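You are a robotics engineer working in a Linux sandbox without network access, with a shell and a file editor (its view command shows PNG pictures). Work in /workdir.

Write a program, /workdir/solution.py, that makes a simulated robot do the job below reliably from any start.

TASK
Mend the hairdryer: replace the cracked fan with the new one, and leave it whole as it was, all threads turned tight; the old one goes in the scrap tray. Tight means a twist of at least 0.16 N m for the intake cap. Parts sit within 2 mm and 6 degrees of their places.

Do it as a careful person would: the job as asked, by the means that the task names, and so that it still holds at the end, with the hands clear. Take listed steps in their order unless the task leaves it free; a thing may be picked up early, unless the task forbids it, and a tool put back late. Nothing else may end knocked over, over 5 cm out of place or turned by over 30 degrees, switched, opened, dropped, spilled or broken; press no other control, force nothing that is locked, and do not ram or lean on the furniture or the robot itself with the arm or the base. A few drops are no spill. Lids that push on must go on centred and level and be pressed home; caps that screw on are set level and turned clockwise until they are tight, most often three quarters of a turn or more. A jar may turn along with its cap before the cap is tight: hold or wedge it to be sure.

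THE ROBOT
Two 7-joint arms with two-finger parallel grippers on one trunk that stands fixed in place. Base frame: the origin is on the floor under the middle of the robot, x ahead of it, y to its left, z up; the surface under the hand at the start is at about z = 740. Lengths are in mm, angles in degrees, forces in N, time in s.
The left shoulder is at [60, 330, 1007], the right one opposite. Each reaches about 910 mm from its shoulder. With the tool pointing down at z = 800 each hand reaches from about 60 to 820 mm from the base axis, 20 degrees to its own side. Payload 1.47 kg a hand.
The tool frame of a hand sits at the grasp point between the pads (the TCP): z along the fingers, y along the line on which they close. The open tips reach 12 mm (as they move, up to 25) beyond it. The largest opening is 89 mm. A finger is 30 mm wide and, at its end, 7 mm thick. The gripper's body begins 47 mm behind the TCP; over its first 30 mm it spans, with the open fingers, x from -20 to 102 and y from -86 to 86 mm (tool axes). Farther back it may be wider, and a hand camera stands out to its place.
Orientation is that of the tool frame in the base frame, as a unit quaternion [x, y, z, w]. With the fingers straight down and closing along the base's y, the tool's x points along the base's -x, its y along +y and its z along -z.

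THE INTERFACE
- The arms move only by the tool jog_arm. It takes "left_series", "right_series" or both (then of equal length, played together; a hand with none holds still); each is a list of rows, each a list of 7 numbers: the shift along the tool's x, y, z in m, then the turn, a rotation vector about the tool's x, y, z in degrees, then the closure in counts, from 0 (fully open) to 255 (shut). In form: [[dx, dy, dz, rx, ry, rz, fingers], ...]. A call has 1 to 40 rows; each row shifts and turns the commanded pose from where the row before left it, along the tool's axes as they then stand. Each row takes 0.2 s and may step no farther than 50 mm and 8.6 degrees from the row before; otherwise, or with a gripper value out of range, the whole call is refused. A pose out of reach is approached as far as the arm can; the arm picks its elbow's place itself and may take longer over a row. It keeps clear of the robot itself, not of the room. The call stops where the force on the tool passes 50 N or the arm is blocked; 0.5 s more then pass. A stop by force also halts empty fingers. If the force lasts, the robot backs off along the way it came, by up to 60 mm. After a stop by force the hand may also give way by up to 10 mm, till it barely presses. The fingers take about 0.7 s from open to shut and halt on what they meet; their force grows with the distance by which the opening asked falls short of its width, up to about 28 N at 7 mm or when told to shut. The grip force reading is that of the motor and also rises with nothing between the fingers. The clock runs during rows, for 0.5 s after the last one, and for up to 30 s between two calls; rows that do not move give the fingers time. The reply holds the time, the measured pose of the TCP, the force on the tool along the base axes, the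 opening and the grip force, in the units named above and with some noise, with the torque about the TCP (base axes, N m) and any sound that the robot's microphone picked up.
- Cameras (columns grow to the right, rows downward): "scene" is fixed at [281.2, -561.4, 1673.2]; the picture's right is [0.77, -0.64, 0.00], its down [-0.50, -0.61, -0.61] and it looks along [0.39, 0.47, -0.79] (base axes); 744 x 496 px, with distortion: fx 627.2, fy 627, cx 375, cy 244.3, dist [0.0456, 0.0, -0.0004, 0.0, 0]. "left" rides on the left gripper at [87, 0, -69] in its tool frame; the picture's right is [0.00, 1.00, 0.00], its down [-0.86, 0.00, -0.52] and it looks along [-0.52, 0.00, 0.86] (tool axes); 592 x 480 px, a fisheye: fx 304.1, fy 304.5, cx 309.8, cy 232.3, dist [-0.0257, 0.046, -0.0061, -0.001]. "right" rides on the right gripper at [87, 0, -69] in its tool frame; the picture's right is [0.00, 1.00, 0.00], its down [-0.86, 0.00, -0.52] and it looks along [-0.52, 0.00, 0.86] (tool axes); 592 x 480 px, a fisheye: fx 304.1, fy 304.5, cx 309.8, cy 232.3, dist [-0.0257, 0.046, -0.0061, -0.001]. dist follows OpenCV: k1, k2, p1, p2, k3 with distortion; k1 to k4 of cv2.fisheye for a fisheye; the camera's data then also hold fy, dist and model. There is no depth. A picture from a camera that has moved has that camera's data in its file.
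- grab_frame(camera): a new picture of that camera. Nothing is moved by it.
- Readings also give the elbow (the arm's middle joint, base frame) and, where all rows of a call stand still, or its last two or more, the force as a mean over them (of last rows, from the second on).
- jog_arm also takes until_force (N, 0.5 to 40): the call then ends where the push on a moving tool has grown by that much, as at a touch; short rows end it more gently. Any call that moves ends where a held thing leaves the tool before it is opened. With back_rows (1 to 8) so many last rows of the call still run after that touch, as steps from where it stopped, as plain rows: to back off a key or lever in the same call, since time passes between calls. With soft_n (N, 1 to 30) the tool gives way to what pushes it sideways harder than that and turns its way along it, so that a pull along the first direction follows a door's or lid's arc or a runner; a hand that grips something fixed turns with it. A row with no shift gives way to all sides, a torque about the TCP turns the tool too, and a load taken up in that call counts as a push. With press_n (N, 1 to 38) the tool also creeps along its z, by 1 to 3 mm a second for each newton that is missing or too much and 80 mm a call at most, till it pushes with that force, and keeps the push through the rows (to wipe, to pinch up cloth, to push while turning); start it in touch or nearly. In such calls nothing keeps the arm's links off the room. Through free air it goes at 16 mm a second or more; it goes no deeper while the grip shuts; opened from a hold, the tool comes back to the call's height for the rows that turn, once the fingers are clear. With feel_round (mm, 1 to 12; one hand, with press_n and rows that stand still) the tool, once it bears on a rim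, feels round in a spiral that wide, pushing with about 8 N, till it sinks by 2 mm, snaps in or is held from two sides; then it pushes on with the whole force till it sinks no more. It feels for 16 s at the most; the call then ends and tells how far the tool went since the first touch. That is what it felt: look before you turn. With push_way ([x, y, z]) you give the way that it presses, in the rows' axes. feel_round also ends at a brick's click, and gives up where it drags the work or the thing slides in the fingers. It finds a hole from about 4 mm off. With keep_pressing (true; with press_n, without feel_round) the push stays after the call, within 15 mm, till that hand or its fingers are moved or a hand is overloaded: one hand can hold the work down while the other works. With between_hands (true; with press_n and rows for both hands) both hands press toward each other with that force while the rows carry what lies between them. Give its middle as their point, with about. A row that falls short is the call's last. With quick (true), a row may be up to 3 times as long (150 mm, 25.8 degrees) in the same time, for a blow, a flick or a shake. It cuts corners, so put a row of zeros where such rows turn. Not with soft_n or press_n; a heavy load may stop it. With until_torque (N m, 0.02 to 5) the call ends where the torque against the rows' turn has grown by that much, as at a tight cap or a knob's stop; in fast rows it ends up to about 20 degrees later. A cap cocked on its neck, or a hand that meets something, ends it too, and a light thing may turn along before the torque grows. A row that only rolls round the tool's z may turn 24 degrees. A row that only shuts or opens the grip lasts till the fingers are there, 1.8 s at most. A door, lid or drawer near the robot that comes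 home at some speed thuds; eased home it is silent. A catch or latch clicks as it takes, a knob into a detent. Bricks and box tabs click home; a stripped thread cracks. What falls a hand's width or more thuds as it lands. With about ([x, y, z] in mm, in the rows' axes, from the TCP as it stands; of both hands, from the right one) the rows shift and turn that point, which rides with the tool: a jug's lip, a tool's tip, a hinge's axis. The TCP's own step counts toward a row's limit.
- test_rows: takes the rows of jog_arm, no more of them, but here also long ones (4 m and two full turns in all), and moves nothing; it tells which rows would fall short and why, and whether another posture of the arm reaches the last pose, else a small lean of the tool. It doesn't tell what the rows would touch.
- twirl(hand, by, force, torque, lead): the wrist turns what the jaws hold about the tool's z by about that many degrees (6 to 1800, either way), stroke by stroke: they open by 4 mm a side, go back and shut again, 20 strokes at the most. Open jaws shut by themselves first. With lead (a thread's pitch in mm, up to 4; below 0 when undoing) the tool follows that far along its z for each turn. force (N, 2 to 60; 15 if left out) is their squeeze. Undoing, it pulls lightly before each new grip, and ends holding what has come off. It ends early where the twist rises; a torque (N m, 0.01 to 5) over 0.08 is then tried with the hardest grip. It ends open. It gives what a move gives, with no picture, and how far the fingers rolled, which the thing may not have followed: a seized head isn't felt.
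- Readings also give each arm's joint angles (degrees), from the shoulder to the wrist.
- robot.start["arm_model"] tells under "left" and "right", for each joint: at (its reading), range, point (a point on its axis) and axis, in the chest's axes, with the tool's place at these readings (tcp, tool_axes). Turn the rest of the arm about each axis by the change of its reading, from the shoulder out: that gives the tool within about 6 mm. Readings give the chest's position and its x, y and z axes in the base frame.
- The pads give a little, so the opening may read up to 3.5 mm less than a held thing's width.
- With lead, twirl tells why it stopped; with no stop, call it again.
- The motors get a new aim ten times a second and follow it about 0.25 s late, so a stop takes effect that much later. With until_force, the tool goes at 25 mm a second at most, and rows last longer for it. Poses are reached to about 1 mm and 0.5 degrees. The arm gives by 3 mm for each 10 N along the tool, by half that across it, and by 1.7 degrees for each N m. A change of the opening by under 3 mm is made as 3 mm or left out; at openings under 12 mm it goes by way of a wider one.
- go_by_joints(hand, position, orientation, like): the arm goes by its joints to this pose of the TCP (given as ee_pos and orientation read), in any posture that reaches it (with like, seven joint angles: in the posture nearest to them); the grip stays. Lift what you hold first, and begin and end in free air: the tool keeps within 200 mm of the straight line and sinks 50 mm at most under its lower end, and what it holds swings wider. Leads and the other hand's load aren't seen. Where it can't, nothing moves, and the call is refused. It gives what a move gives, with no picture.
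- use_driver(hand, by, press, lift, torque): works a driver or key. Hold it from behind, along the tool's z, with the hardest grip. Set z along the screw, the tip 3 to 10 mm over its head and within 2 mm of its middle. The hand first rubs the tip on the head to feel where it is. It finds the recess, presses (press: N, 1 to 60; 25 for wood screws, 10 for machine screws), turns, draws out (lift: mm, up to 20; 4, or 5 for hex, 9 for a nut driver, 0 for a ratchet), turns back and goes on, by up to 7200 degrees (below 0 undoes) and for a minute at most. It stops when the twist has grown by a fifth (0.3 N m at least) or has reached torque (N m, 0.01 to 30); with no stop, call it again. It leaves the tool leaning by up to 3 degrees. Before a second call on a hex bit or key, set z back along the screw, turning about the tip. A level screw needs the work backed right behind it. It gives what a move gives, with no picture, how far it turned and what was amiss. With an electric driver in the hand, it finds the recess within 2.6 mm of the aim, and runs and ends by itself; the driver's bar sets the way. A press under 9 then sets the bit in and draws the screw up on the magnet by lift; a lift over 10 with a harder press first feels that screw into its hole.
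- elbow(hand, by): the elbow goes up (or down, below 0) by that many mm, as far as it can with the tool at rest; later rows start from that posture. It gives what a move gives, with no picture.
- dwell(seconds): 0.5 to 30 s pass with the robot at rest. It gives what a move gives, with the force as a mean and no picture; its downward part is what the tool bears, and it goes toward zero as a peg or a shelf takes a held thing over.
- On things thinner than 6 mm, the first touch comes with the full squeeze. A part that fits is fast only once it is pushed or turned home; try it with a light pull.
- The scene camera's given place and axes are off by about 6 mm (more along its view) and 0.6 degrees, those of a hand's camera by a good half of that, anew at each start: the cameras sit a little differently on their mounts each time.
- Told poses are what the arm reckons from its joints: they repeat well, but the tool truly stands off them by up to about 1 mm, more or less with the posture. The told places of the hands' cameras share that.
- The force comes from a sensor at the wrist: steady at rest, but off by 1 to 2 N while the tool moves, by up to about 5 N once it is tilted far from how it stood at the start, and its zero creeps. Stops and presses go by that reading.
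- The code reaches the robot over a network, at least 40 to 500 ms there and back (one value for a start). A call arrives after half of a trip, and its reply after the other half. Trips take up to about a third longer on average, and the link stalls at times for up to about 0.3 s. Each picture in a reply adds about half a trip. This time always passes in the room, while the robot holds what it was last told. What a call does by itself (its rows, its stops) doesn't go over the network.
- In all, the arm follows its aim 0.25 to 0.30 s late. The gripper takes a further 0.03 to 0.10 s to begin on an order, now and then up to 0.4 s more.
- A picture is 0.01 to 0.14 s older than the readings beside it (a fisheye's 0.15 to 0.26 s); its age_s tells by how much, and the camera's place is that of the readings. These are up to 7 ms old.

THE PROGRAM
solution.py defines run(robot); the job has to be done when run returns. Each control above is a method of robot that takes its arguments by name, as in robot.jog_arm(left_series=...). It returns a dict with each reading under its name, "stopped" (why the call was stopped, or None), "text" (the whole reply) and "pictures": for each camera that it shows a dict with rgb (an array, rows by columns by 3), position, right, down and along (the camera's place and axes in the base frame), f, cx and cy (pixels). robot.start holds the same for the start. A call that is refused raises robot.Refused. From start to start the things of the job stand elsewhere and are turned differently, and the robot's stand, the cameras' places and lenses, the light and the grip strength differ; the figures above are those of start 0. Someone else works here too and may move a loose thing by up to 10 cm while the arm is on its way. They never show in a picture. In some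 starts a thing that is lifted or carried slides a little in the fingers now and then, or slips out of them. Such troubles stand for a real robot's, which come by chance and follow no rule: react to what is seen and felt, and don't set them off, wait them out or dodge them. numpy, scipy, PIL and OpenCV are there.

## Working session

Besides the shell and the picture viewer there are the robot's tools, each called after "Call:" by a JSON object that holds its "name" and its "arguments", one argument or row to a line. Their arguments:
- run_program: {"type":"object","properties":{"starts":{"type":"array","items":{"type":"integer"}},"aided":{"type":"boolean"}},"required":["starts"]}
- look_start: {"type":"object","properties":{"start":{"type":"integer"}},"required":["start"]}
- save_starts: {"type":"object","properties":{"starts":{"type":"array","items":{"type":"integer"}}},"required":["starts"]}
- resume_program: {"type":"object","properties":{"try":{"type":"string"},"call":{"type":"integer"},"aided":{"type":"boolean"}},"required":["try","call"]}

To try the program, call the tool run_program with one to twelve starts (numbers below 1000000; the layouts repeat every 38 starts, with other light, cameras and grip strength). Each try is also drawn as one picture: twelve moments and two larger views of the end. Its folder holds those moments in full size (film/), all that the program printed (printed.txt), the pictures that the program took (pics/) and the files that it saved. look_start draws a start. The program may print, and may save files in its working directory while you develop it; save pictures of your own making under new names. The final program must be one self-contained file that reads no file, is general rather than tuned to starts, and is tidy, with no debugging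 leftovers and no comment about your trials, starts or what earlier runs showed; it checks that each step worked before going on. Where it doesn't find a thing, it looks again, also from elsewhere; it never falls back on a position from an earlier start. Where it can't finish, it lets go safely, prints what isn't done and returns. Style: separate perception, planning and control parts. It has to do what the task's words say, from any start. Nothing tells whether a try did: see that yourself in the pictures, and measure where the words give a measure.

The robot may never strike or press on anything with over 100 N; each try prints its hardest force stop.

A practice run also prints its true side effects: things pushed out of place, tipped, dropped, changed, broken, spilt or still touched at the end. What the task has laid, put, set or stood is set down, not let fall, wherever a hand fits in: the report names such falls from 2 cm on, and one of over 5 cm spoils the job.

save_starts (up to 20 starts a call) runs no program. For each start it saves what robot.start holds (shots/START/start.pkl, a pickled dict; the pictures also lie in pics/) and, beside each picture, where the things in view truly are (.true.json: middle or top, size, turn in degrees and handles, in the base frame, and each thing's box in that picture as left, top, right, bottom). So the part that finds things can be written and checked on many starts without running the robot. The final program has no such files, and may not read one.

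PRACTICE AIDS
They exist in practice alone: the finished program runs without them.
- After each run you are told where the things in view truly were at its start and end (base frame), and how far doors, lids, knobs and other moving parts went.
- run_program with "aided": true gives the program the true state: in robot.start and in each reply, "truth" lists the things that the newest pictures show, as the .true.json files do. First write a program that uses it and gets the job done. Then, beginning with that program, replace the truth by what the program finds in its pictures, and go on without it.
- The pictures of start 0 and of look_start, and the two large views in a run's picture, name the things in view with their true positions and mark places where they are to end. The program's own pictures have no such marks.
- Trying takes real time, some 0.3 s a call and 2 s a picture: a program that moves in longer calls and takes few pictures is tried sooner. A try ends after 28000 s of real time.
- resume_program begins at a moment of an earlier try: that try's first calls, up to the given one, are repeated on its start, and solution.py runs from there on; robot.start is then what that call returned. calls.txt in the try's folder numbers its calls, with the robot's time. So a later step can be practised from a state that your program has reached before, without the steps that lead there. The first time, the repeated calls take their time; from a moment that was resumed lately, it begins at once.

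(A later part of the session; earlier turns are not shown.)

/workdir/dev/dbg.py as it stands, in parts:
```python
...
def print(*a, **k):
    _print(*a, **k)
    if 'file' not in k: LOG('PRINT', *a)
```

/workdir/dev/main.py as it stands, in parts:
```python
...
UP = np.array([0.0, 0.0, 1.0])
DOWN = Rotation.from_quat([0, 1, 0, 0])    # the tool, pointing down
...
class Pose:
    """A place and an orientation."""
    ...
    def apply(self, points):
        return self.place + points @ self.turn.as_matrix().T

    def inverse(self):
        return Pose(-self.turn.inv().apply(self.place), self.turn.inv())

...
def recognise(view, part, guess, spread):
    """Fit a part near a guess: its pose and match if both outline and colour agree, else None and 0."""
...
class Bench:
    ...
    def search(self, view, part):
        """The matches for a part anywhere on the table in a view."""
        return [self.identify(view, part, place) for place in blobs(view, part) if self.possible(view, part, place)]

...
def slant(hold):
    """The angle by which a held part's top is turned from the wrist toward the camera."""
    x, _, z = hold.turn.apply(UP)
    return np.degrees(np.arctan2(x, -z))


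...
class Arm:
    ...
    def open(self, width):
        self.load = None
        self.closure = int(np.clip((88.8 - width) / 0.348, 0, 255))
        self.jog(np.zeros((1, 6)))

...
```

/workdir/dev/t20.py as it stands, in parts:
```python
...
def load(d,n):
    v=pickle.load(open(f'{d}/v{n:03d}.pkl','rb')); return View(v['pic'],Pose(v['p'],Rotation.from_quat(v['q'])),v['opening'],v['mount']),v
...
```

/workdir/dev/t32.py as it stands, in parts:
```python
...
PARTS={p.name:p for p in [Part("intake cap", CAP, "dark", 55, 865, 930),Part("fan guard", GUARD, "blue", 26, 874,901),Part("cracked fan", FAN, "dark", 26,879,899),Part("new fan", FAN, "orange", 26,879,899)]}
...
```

Call:
{"name": "run_program", "arguments": {
  "starts": [1,3,4,5,7,8,10,13,14,15],
  "aided": true
}}

```text
start 1: the program ran to its end; ended at 581 s after 243 calls; force stops 0; side effects: none; picture: runs/044_start1/film.png
truly, at the start (base frame, mm): new fan middle [686.0, 171.0, 751.0], turned 172.0 degrees; intake cap middle [605.0, 50.0, 901.0], turned -90.0 degrees; scrap top [625.0, -260.0, 744.0], turned -90.0 degrees; sediment cartridge middle [355.0, 50.0, 782.0], turned -101.0 degrees
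truly, at the end (base frame, mm): new fan middle [841.0, 413.0, 759.0], turned -24.0 degrees; fan guard middle [645.0, 305.0, 766.0], turned -65.0 degrees; lint screen middle [645.0, 305.0, 776.0], turned -65.0 degrees; air filter middle [645.0, 305.0, 788.0], turned -65.0 degrees; intake cap middle [514.0, 230.0, 776.0], turned 106.0 degrees; cracked fan middle [629.0, -261.0, 755.0], turned 156.0 degrees; scrap top [625.0, -260.0, 744.0], turned -90.0 degrees; scrap tray middle [625.0, -260.0, 754.0], turned -90.0 degrees
Trying again: the cracked fan slipped out of the fingers.
Trying again: the cracked fan has moved.
Trying again: the new fan slipped out of the fingers.
Trying again: the new fan slipped out of the fingers.
Trying again: neither hand can get at the new fan.
Trying again: neither hand can get at the new fan.
Trying again: neither hand can get at the new fan.
Trying again: neither hand can get at the new fan.
Trying again: neither hand can get at the new fan.
Trying again: neither hand can get at the new fan.
Trying again: neither hand can get at the new fan.
Trying again: neither hand can get at the new fan.
Trying again: neither hand can get at the new fan.
Stopped: the new fan couldn't be handled. Not done: fit the new fan; refit the guard with its filters; screw the intake cap on tight.

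start 3: the program ran to its end; ended at 633 s after 259 calls; force stops 0; side effects: none; picture: runs/044_start3/film.png
truly, at the start (base frame, mm): new fan middle [552.0, 177.0, 751.0], turned -26.0 degrees; intake cap middle [655.0, 100.0, 901.0], turned -90.0 degrees; scrap top [675.0, -210.0, 744.0], turned -90.0 degrees; sediment cartridge middle [405.0, 100.0, 782.0], turned -101.0 degrees
truly, at the end (base frame, mm): intake cap middle [655.0, 100.0, 901.0], turned 89.0 degrees; cracked fan middle [681.0, -212.0, 755.0], turned -65.0 degrees; scrap top [676.0, -211.0, 744.0], turned -90.0 degrees; scrap tray middle [676.0, -211.0, 754.0], turned -90.0 degrees; sediment cartridge middle [405.0, 100.0, 782.0], turned -101.0 degrees
Trying again: the cracked fan slipped out of the fingers.
Trying again: the cracked fan doesn't show in the fingers.
Trying again: the cracked fan doesn't show where it was put.
Trying again: the new fan slipped out of the fingers.
The new fan is in, the cap is tight and the cracked fan is in the scrap tray.

start 4: the program ran to its end; ended at 692 s after 286 calls; force stops 0; side effects: none; picture: runs/044_start4/film.png
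truly, at the start (base frame, mm): new fan middle [506.0, 72.0, 751.0], turned -85.0 degrees; intake cap middle [655.0, -50.0, 901.0], turned -90.0 degrees; scrap top [675.0, -360.0, 744.0], turned -90.0 degrees; sediment cartridge middle [405.0, -50.0, 782.0], turned -101.0 degrees
truly, at the end (base frame, mm): new fan middle [655.0, -50.0, 890.0], turned 145.0 degrees; intake cap middle [655.0, -50.0, 901.0], turned -91.0 degrees; cracked fan middle [680.0, -360.0, 755.0], turned 46.0 degrees; scrap top [675.0, -360.0, 744.0], turned -90.0 degrees; scrap tray middle [675.0, -360.0, 754.0], turned -90.0 degrees
Trying again: the cracked fan slipped out of the fingers.
Trying again: the new fan slipped out of the fingers.
Trying again: the new fan has moved.
Trying again: the new fan doesn't show in the fingers.
Trying again: the new fan slipped out of the fingers.
Trying again: the new fan stopped 4 mm short of its place.
The new fan is in, the cap is tight and the cracked fan is in the scrap tray.

start 5: the program ran to its end; ended at 633 s after 218 calls; force stops 0; side effects: none; picture: runs/044_start5/film.png
truly, at the start (base frame, mm): new fan middle [595.0, 208.0, 751.0], turned -23.0 degrees; intake cap middle [605.0, 50.0, 901.0], turned -90.0 degrees; scrap top [625.0, -260.0, 744.0], turned -90.0 degrees; sediment cartridge middle [355.0, 50.0, 782.0], turned -101.0 degrees
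truly, at the end (base frame, mm): intake cap middle [605.0, 50.0, 901.0], turned 90.0 degrees; cracked fan middle [631.0, -261.0, 755.0], turned -106.0 degrees; scrap top [633.0, -261.0, 744.0], turned -94.0 degrees; scrap tray middle [633.0, -261.0, 754.0], turned -94.0 degrees
Trying again: the cracked fan slipped out of the fingers.
Trying again: the new fan slipped out of the fingers.
The new fan is in, the cap is tight and the cracked fan is in the scrap tray.

start 7: the program ran to its end; ended at 646 s after 235 calls; force stops 0; side effects: none; picture: runs/044_start7/film.png
truly, at the start (base frame, mm): new fan middle [642.0, 198.0, 751.0], turned 118.0 degrees; intake cap middle [605.0, 0.0, 901.0], turned -90.0 degrees; scrap top [625.0, -310.0, 744.0], turned -90.0 degrees; sediment cartridge middle [355.0, 0.0, 782.0], turned -101.0 degrees
truly, at the end (base frame, mm): intake cap middle [605.0, 0.0, 901.0], turned 92.0 degrees; cracked fan middle [625.0, -311.0, 755.0], turned 62.0 degrees; scrap top [625.0, -310.0, 744.0], turned -90.0 degrees; scrap tray middle [625.0, -310.0, 754.0], turned -90.0 degrees
Trying again: the cracked fan slipped out of the fingers.
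Trying again: the new fan slipped out of the fingers.
Trying again: the intake cap has moved.
The new fan is in, the cap is tight and the cracked fan is in the scrap tray.

start 8: the program ran to its end; ended at 883 s after 384 calls; force stops 0; side effects: none; picture: runs/044_start8/film.png
truly, at the start (base frame, mm): new fan middle [527.0, 229.0, 751.0], turned 138.0 degrees; intake cap middle [655.0, 100.0, 901.0], turned -90.0 degrees; scrap top [675.0, -210.0, 744.0], turned -90.0 degrees; sediment cartridge middle [405.0, 100.0, 782.0], turned -101.0 degrees
truly, at the end (base frame, mm): intake cap middle [655.0, 100.0, 901.0], turned -160.0 degrees; cracked fan middle [676.0, -210.0, 755.0], turned -126.0 degrees; scrap top [675.0, -210.0, 744.0], turned -90.0 degrees; scrap tray middle [675.0, -210.0, 754.0], turned -90.0 degrees; sediment cartridge middle [405.0, 100.0, 782.0], turned -101.0 degrees
Trying again: the intake cap slipped out of the fingers.
Trying again: the cracked fan slipped out of the fingers.
Trying again: the new fan slipped out of the fingers.
Trying again: the new fan slipped out of the fingers.
Trying again: the new fan slipped out of the fingers.
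Trying again: the new fan slipped out of the fingers.
Trying again: the new fan slipped out of the fingers.
The new fan is in, the cap is tight and the cracked fan is in the scrap tray.

start 10: the program ran to its end; ended at 500 s after 154 calls; force stops 0; side effects: none; picture: runs/044_start10/film.png
truly, at the start (base frame, mm): new fan middle [512.0, 239.0, 751.0], turned -170.0 degrees; intake cap middle [655.0, 100.0, 901.0], turned -90.0 degrees; scrap top [675.0, -210.0, 744.0], turned -90.0 degrees; sediment cartridge middle [405.0, 100.0, 782.0], turned -101.0 degrees
truly, at the end (base frame, mm): new fan middle [512.0, 239.0, 751.0], turned -170.0 degrees; fan guard middle [510.0, 374.0, 766.0], turned -63.0 degrees; lint screen middle [510.0, 374.0, 776.0], turned -63.0 degrees; air filter middle [510.0, 374.0, 788.0], turned -63.0 degrees; intake cap middle [639.0, 298.0, 776.0], turned 108.0 degrees; cracked fan middle [728.0, 6.0, 751.0], turned 69.0 degrees; scrap top [675.0, -210.0, 744.0], turned -90.0 degrees; scrap tray middle [675.0, -210.0, 754.0], turned -90.0 degrees; sediment cartridge middle [405.0, 100.0, 782.0], turned -101.0 degrees
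Trying again: the cracked fan slipped out of the fingers.
Trying again: the cracked fan doesn't show on the dryer.
Trying again: neither hand can get at the cracked fan.
Trying again: neither hand can get at the cracked fan.
Trying again: neither hand can get at the cracked fan.
Trying again: neither hand can get at the cracked fan.
Trying again: neither hand can get at the cracked fan.
Trying again: neither hand can get at the cracked fan.
Trying again: neither hand can get at the cracked fan.
Trying again: neither hand can get at the cracked fan.
Trying again: neither hand can get at the cracked fan.
Stopped: the cracked fan couldn't be handled. Not done: put the cracked fan in the scrap tray; fit the new fan; refit the guard with its filters; screw the intake cap on tight.

start 13: the program ran to its end; ended at 599 s after 232 calls; force stops 0; side effects: none; picture: runs/044_start13/film.png
truly, at the start (base frame, mm): new fan middle [611.0, 256.0, 751.0], turned 7.0 degrees; intake cap middle [655.0, 100.0, 901.0], turned -90.0 degrees; scrap top [675.0, -210.0, 744.0], turned -90.0 degrees; sediment cartridge middle [405.0, 100.0, 782.0], turned -101.0 degrees
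truly, at the end (base frame, mm): new fan middle [614.0, 122.0, 757.0], turned -36.0 degrees; fan guard middle [650.0, 390.0, 766.0], turned -63.0 degrees; lint screen middle [651.0, 390.0, 776.0], turned -63.0 degrees; air filter middle [651.0, 390.0, 788.0], turned -63.0 degrees; intake cap middle [505.0, 345.0, 776.0], turned 113.0 degrees; cracked fan middle [685.0, -214.0, 763.0], turned 145.0 degrees; scrap top [675.0, -210.0, 744.0], turned -90.0 degrees; scrap tray middle [675.0, -210.0, 754.0], turned -90.0 degrees; sediment cartridge middle [405.0, 100.0, 782.0], turned -101.0 degrees
Trying again: the cracked fan slipped out of the fingers.
Trying again: the cracked fan slipped out of the fingers.
Trying again: the new fan slipped out of the fingers.
Trying again: the fingers didn't close on the new fan.
Trying again: the new fan doesn't show in the fingers.
Trying again: the new fan slipped out of the fingers.
Stopped: the new fan is nowhere to be seen. Not done: fit the new fan; refit the guard with its filters; screw the intake cap on tight.

start 14: the program ran to its end; ended at 861 s after 360 calls; force stops 0; side effects: none; picture: runs/044_start14/film.png
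truly, at the start (base frame, mm): new fan middle [552.0, 385.0, 751.0], turned -13.0 degrees; intake cap middle [605.0, 150.0, 901.0], turned -90.0 degrees; scrap top [625.0, -160.0, 744.0], turned -90.0 degrees; sediment cartridge middle [355.0, 150.0, 782.0], turned -101.0 degrees
truly, at the end (base frame, mm): intake cap middle [605.0, 150.0, 901.0], turned 85.0 degrees; cracked fan middle [630.0, -161.0, 755.0], turned 76.0 degrees; scrap top [626.0, -160.0, 744.0], turned -90.0 degrees; sediment cartridge middle [355.0, 150.0, 782.0], turned -101.0 degrees; scrap tray middle [626.0, -160.0, 754.0], turned -90.0 degrees
Trying again: the cracked fan slipped out of the fingers.
Trying again: the cracked fan doesn't show in the fingers.
Trying again: the cracked fan doesn't show where it was put.
Trying again: the new fan slipped out of the fingers.
Trying again: the new fan doesn't show in the fingers.
Trying again: the new fan slipped out of the fingers.
Trying again: the new fan slipped out of the fingers.
The new fan is in, the cap is tight and the cracked fan is in the scrap tray.

start 15: the program ran to its end; ended at 674 s after 200 calls; force stops 0; side effects: hd fan old was dropped, not set down; picture: runs/044_start15/film.png
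truly, at the start (base frame, mm): new fan middle [584.0, 191.0, 751.0], turned -55.0 degrees; intake cap middle [655.0, 100.0, 901.0], turned -90.0 degrees; scrap top [675.0, -210.0, 744.0], turned -90.0 degrees; sediment cartridge middle [405.0, 100.0, 782.0], turned -101.0 degrees
truly, at the end (base frame, mm): new fan middle [584.0, 191.0, 751.0], turned -55.0 degrees; fan guard middle [726.0, 329.0, 766.0], turned -69.0 degrees; lint screen middle [726.0, 330.0, 776.0], turned -69.0 degrees; air filter middle [726.0, 330.0, 788.0], turned -69.0 degrees; intake cap middle [577.0, 324.0, 776.0], turned 110.0 degrees; cracked fan middle [837.0, -40.0, 759.0], turned -163.0 degrees; scrap top [675.0, -210.0, 744.0], turned -90.0 degrees; scrap tray middle [675.0, -210.0, 754.0], turned -90.0 degrees; sediment cartridge middle [405.0, 100.0, 782.0], turned -101.0 degrees
Trying again: the cracked fan slipped out of the fingers.
Trying again: neither hand can get at the cracked fan.
Trying again: neither hand can get at the cracked fan.
Trying again: neither hand can get at the cracked fan.
Trying again: neither hand can get at the cracked fan.
Trying again: neither hand can get at the cracked fan.
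Trying again: neither hand can get at the cracked fan.
Trying again: neither hand can get at the cracked fan.
Trying again: neither hand can get at the cracked fan.
Trying again: neither hand can get at the cracked fan.
Trying again: neither hand can get at the cracked fan.
Stopped: the cracked fan couldn't be handled. Not done: put the cracked fan in the scrap tray; fit the new fan; refit the guard with its filters; screw the intake cap on tight.
```

```bash
cd /workdir/runs; for s in 3 4 13 14; do echo "== $s"; grep -E "INJECT|LANDED|inspect|grasp|hold (new|cracked)|set down (new|cracked)|PRINT|spot|touch new" 044_start$s/log.txt | awk '$1>215' | sed -E 's/array|np.float64//g; s/ +/ /g' | cut -c1-110 | head -44; done
```

```text
== 3
 215.1 INJECT cracked fan [495. -25. 798.]
 221.3 PRINT Trying again: the cracked fan slipped out of the fingers.
 227.6 LANDED ('cracked fan', [380.0, 25.0, 753.0], 148)
 237.9 inspect cracked fan (([380., 25., 754.]), 142) 0.42
 237.9 grasp cracked fan right [374.8 20.8 762.8] yaw -237 merit 17.6
 274.8 PRINT Trying again: the cracked fan doesn't show in the fingers.
 279.1 spot [ 415. -100. 740.] 90 [0]
 298.0 set down cracked fan [ 420.3 -108.6 760.3] 90
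 301.0 PRINT Trying again: the cracked fan doesn't show where it was put.
 331.1 inspect cracked fan (([ 412., -102., 759.]), 90) 0.37
 331.1 grasp cracked fan right [ 421.7 -107.3 758.8] yaw -30 merit 50.9
 351.6 hold cracked fan [-7.8 -0. 17.1] 60.0
 351.6 spot [ 680. -210. 744.] 90 [0]
 360.8 hold cracked fan [-9.9 -0.3 19.3] 60.8
 365.2 set down cracked fan [ 680.9 -210.4 751.7] 0
 368.2 grasp new fan left [551.2 178.1 740. ] yaw 13 merit 19.1
 398.1 hold new fan [ 0.5 0. 26.5] 0.1
 398.1 INJECT new fan [552. 177. 855.]
 405.2 PRINT Trying again: the new fan slipped out of the fingers.
 411.7 LANDED ('new fan', [535.0, 146.0, 751.0], 0)
 416.3 inspect new fan (([534., 146., 751.]), 0) 0.58
 416.3 grasp new fan left [534.3 145.7 740. ] yaw 204 merit 19.2
 442.8 hold new fan [-0. 0.3 26.1] 0.1
 452.2 hold new fan [-0.5 -0. 26.1] 0.1
 455.0 hold new fan [-0.2 -0.1 26.1] 0.1
 457.1 hold new fan [-0.4 -0.3 26.1] 0.1
 461.9 touch new fan -0.3
 465.9 grasp fan guard left [475.7 399.4 740. ] yaw 54 merit 30.0
 510.0 grasp intake cap left [595.7 310.6 740. ] yaw 43 merit 30.0
 627.4 PRINT The new fan is in, the cap is tight and the cracked fan is in the scrap tray.
== 4
 215.9 INJECT cracked fan [ 672. -265. 815.]
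 221.7 PRINT Trying again: the cracked fan slipped out of the fingers.
 228.3 LANDED ('cracked fan', [732.0, -265.0, 751.0], 0)
 245.9 inspect cracked fan (([ 733., -265., 751.]), 0) 0.51
 245.9 grasp cracked fan right [ 732.8 -264.7 740. ] yaw -114 merit -24.5
 264.2 hold cracked fan [-0.2 0.3 26. ] 0.0
 264.2 spot [ 680. -360. 744.] 30 [0]
 269.9 hold cracked fan [ 0.3 0.1 26. ] 0.0
 275.1 set down cracked fan [ 679.8 -360.1 744. ] 0
 278.1 grasp new fan right [506.7 69.3 740. ] yaw -3 merit 30.0
 300.8 hold new fan [-0.8 0.3 26.3] 0.1
 300.8 INJECT new fan [544. 39. 815.]
 307.9 PRINT Trying again: the new fan slipped out of the fingers.
 314.3 LANDED ('new fan', [560.0, 113.0, 753.0], 148)
 325.4 inspect new fan (([561., 113., 754.]), 145) 0.43
 325.4 grasp new fan right [566.7 114.9 763. ] yaw -4 merit 52.0
 343.4 PRINT Trying again: the new fan has moved.
 357.0 inspect new fan (([559., 113., 754.]), 148) 0.41
 357.0 grasp new fan right [564.9 114.6 763.3] yaw -33 merit 50.2
 378.5 PRINT Trying again: the new fan doesn't show in the fingers.
 382.9 spot [470. 130. 740.] 90 [0]
 382.9 INJECT new fan [555. 117. 804.]
 388.7 PRINT Trying again: the new fan slipped out of the fingers.
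 395.3 LANDED ('new fan', [570.0, 151.0, 751.0], 0)
 404.4 inspect new fan (([571., 151., 751.]), 0) 0.53
 404.4 grasp new fan right [570.6 150.5 740. ] yaw -2 merit 30.0
 429.0 hold new fan [ 0.4 0.3 26.2] 0.1
 433.1 hold new fan [ 0.4 0.4 26.2] 0.1
 435.7 hold new fan [ 0.2 0.2 20.7] 1.2
 438.0 hold new fan [ 0.5 0.3 20.7] 1.2
 442.5 touch new fan 3.9
 470.1 hold new fan [ 0.4 0.1 20.7] 1.2
 470.1 PRINT Trying again: the new fan stopped 4 mm short of its place.
 474.5 spot [490. 65. 740.] 45 [0]
 481.6 hold new fan [ 0.2 0.4 20.7] 1.2
 486.1 set down new fan [489.9 65.2 744.3] 0
 489.4 grasp new fan right [490. 64.8 740. ] yaw -32 merit 28.2
 507.1 hold new fan [-0.3 0. 26.6] 0.0
 511.3 hold new fan [-0.4 0.2 26.6] 0.0
 514.0 hold new fan [-0.4 0.1 26.6] 0.0
 516.2 hold new fan [-0.5 0.2 26.6] 0.0
 519.3 touch new fan 18.8
 526.5 grasp fan guard right [ 474.5 -419.6 740. ] yaw -57 merit 30.0
 575.1 grasp intake cap right [ 526.7 -210.2 740. ] yaw -31 merit 30.0
== 13
 222.8 hold cracked fan [ 0.2 0.5 26.4] 0.1
 222.8 spot [490. -15. 740.] 45 [0]
 226.2 PRINT Trying again: the cracked fan slipped out of the fingers.
 242.4 inspect cracked fan (([555., 44., 751.]), 180) 0.45
 242.4 grasp cracked fan left [554.5 44. 761.7] yaw 15 merit 52.0
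 263.7 hold cracked fan [-1. 0.6 10.5] 150.0
 263.7 spot [485. -35. 740.] 240 [0]
 263.7 INJECT cracked fan [551. 43. 805.]
 271.0 PRINT Trying again: the cracked fan slipped out of the fingers.
 278.3 LANDED ('cracked fan', [423.0, -71.0, 753.0], 148)
 304.2 inspect cracked fan (([422., -71., 754.]), 148) 0.34
 304.2 grasp cracked fan right [417.3 -67.9 763.3] yaw -189 merit 41.2
 342.6 hold cracked fan [-5.8 -0.9 16.5] 115.3
 342.6 spot [ 680. -210. 744.] 135 [0]
 351.8 hold cracked fan [-5.6 -0.8 15.8] 115.3
 357.5 set down cracked fan [ 673.5 -219.2 762.7] 90
 360.9 grasp new fan left [609.9 255. 740. ] yaw 37 merit 30.0
 389.1 hold new fan [ 0.2 0.7 26.2] 0.1
 389.1 INJECT new fan [616. 239. 855.]
 395.9 PRINT Trying again: the new fan slipped out of the fingers.
 403.1 LANDED ('new fan', [544.0, 135.0, 753.0], 148)
 410.4 inspect new fan (([544., 135., 754.]), 147) 0.42
 410.4 grasp new fan right [540.9 129.9 763.2] yaw -31 merit 50.2
 447.0 PRINT Trying again: the fingers didn't close on the new fan.
 463.6 inspect new fan (([559., 144., 754.]), 143) 0.43
 463.6 grasp new fan left [555. 139.7 762.9] yaw 280 merit 21.7
 507.6 PRINT Trying again: the new fan doesn't show in the fingers.
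 512.7 spot [485. -35. 740.] 105 [0]
 512.7 INJECT new fan [560. 146. 875.]
 518.7 PRINT Trying again: the new fan slipped out of the fingers.
 526.0 LANDED ('new fan', [614.0, 122.0, 757.0], 0)
 572.4 inspect new fan (([598., 126., 763.]), 90) 0.24
 597.2 PRINT Stopped: the new fan is nowhere to be seen. Not done: fit the new fan; refit the guard with its f
== 14
 215.2 hold cracked fan [-0.1 0.3 26.3] 0.1
 220.0 set down cracked fan [446.1 25.2 739.8] 0
 223.1 grasp cracked fan right [445.9 25.1 740. ] yaw -2 merit 30.0
 252.4 hold cracked fan [-0.3 0.3 25.4] 0.1
 252.4 spot [ 630. -160. 744.] 45 [0]
 252.4 INJECT cracked fan [496. -26. 796.]
 258.4 PRINT Trying again: the cracked fan slipped out of the fingers.
 265.2 LANDED ('cracked fan', [416.0, -93.0, 753.0], 148)
 288.2 inspect cracked fan (([416., -93., 754.]), 142) 0.38
 288.2 grasp cracked fan right [ 416.8 -100. 762.8] yaw -11 merit 52.0
 318.0 PRINT Trying again: the cracked fan doesn't show in the fingers.
 322.6 spot [375. -50. 740.] 90 [0]
 333.5 set down cracked fan [382.6 -57.8 760.7] 90
 336.7 PRINT Trying again: the cracked fan doesn't show where it was put.
 369.5 inspect cracked fan (([370., -52., 759.]), 90) 0.34
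 369.5 grasp cracked fan right [373.1 -62.3 758.8] yaw -74 merit 37.8
 391.4 hold cracked fan [-8.1 0.6 16.8] 60.1
 391.4 spot [ 630. -160. 744.] 90 [0]
 400.9 hold cracked fan [-8.1 0.1 16.8] 60.1
 405.3 set down cracked fan [ 630.1 -159.8 754.2] 0
 408.4 grasp new fan left [551.6 383.5 740. ] yaw 51 merit 30.0
 437.1 hold new fan [-0.1 0.4 26.4] 0.1
 437.1 INJECT new fan [567. 322. 796.]
 444.4 PRINT Trying again: the new fan slipped out of the fingers.
 451.0 LANDED ('new fan', [593.0, 348.0, 753.0], 148)
 456.1 inspect new fan (([594., 347., 754.]), 142) 0.45
 456.1 grasp new fan left [588.7 343.4 762.9] yaw 317 merit 25.8
 488.7 PRINT Trying again: the new fan doesn't show in the fingers.
 493.2 spot [555. 420. 740.] 120 [0]
 493.2 INJECT new fan [590. 351. 807.]
 499.9 PRINT Trying again: the new fan slipped out of the fingers.
 506.6 LANDED ('new fan', [626.0, 391.0, 759.0], 90)
 523.8 inspect new fan (([627., 392., 759.]), 90) 0.37
 523.8 grasp new fan left [632.4 401.8 758.8] yaw 242 merit -41.4
 552.4 hold new fan [11.1 0.3 6.8] 122.8
 552.4 spot [555. 420. 740.] 90 [0]
 564.3 hold new fan [11. 0.3 6.7] 122.8
 569.4 set down new fan [557.2 408.8 759.2] 90
 572.7 grasp new fan left [555. 409. 758.8] yaw 280 merit 38.5
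 600.1 hold new fan [-7.7 0.4 17.6] 60.1
 600.1 spot [555. 420. 740.] 120 [0]
 612.0 hold new fan [-7.6 0.3 17.6] 60.1
 616.2 set down new fan [554.8 420.2 749.8] 0
 619.4 grasp new fan left [551. 420.8 740. ] yaw 55 merit 30.0
```

```bash
cd /workdir/runs && python - <<'EOF'
import glob,re,collections,numpy as np
for d in sorted(glob.glob('0*_start*')):
    try: L=open(d+'/log.txt').read()
    except: continue
    if int(d[:3])<18: continue
    prev=None
    for l in L.splitlines():
        m=re.search(r'hold (intake cap|fan guard|new fan|cracked fan) \[(.*?)\] (\S+)',l)
        if m:
            p=np.array(m[2].split(),float); t=float(m[3])
            if prev and prev[0]==m[1] and (np.linalg.norm(p-prev[1])>3 or abs(t-prev[2])>3): print(d,m[1],(p-prev[1]).round(1),round(t-prev[2],1))
            prev=(m[1],p,t)
        elif re.search('INJECT|set down|seated|touch|grasp',l): prev=None
EOF
```

```text
018_start39 intake cap [ 3.4 -1.3  0. ] 0.0
018_start39 intake cap [ 1.7  0.5 -4.1] -0.1
018_start39 intake cap [-1.4 -0.7  6.4] 0.0
018_start39 intake cap [-2.1  0.6  2.4] 0.0
018_start41 intake cap [ 3.  -1.2  0. ] 0.0
018_start45 intake cap [3.9 0.1 0. ] 0.0
018_start46 intake cap [-2.1 -1.   5.2] 0.2
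018_start46 intake cap [-3.6  1.3  0. ] 0.0
018_start46 intake cap [-0.2 -0.2  7.2] -0.1
018_start46 intake cap [-1.7 -0.8  4. ] 0.0
018_start46 intake cap [3.5 1.7 0. ] 0.0
018_start46 intake cap [-3.9 -1.8  0. ] 0.0
018_start46 intake cap [-3.5  0.9  2.4] -0.2
018_start47 intake cap [3.2 1.1 0. ] 0.0
018_start47 intake cap [-2.7 -1.   2.3] 0.0
020_start65 intake cap [-1.5  0.2  7.9] 1.7
020_start65 fan guard [ 0.  -0.1  4.6] 6.6
020_start68 intake cap [-1.2 -0.2  4.5] 0.1
020_start70 new fan [ 1.9  0.  -2.5] 0.7
022_start90 fan guard [-0.2  0.   5.5] 2.7
028_start8 fan guard [ 0.7 -0.1  5.1] 1.2
030_start15 cracked fan [ 0.7 -0.1 -3.7] 0.6
033_start29 intake cap [-2.8 -0.3  4. ] 3.2
033_start29 intake cap [ 0.4 -3.1  4. ] -2.9
035_start12 fan guard [-0.1 -0.5  6.2] 1.6
035_start9 intake cap [ 3.3 -0.3 29.2] 3.0
043_start155 new fan [ 0.3  0.2 -3.4] 2.8
044_start14 new fan [ 0.1  0.2 -3.2] 0.4
044_start3 cracked fan [-2.1 -0.3  2.2] 0.8
044_start4 new fan [-0.2 -0.2 -5.5] 1.1
044_start7 intake cap [0.6 0.1 6.3] 0.4
044_start7 cracked fan [ 0.6 -0.3 -3.5] 0.6
```

```bash
cd /workdir/dev && cat > t37.py <<'EOF'
from t32 import *
C=[]
for d in sorted(glob.glob('/workdir/runs/0[34]*_*')):
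    if not glob.glob(d+'/t0*.pkl'): continue
    L=open(d+'/log.txt').read()
    for m in re.finditer(r"pic (\d+) .*\n.*PRINT Trying again: the (.*fan) doesn't show in the fingers",L):
        C.append((d,int(m[1]),m[2]))
ims=[]
for d,n,name in C:
    V,v=load(d,n); T=[t for t in pickle.load(open(f'{d}/t{n:03d}.pkl','rb')) if t['name']==name]; part=PARTS[name]
    R=[]
    for sl in range(60,240,20):
        mid=Pose(np.array([0,0,10.]),DOWN*Rotation.from_euler('y',-sl,degrees=True))*Pose(-UP*part.height/2)
        p,m=recognise(V,part,V.tool*mid,[5,1,5,2,8])
        if p: h=V.tool.inverse()*p; R.append((round(m,2),sl,round(slant(h)),h.apply(UP*11).round().tolist(),round(p.tilt)))
    print(d[-11:],n,'open',v['opening'],[(V.tool.inverse().apply(np.array(t['centre'])).round().tolist(),t['tilt']) for t in T],'lean',round(Pose(0,V.tool.turn*DOWN).tilt),sorted(R)[::-1][:2])
    im=cv2.resize(v['pic']['rgb'][150:390,190:430],None,fx=1.3,fy=1.3); ims.append(im)
while len(ims)%4: ims.append(ims[0]*0)
cv2.imwrite('/tmp/m.png',np.vstack([np.hstack(ims[i:i+4]) for i in range(0,len(ims),4)])[...,::-1])
EOF
python t37.py
```

```text
035_start12 44 open 39.6 [([2.0, -2.0, 18.0], 149)] lean 0 [(0.31, 180, -168, [-2.0, 0.0, 21.0], 156)]
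036_start18 24 open 38.8 [([4.0, -2.0, 21.0], 147)] lean 30 []
036_start23 59 open 38.4 [([0.0, -2.0, 16.0], 145)] lean 0 [(0.29, 180, -160, [-6.0, 1.0, 21.0], 153), (0.27, 160, 150, [-48.0, -0.0, 33.0], 150)]
044_start13 48 open 38.8 [([7.0, 2.0, 17.0], 148)] lean 30 []
044_start14 30 open 40.0 [([6.0, 3.0, 18.0], 153)] lean 30 []
044_start14 51 open 39.5 [([6.0, 2.0, 19.0], 154)] lean 30 []
/044_start3 24 open 39.3 [([2.0, -1.0, 23.0], 153)] lean 30 []
/044_start4 40 open 40.1 [([5.0, -2.0, 21.0], 146)] lean 30 []
```

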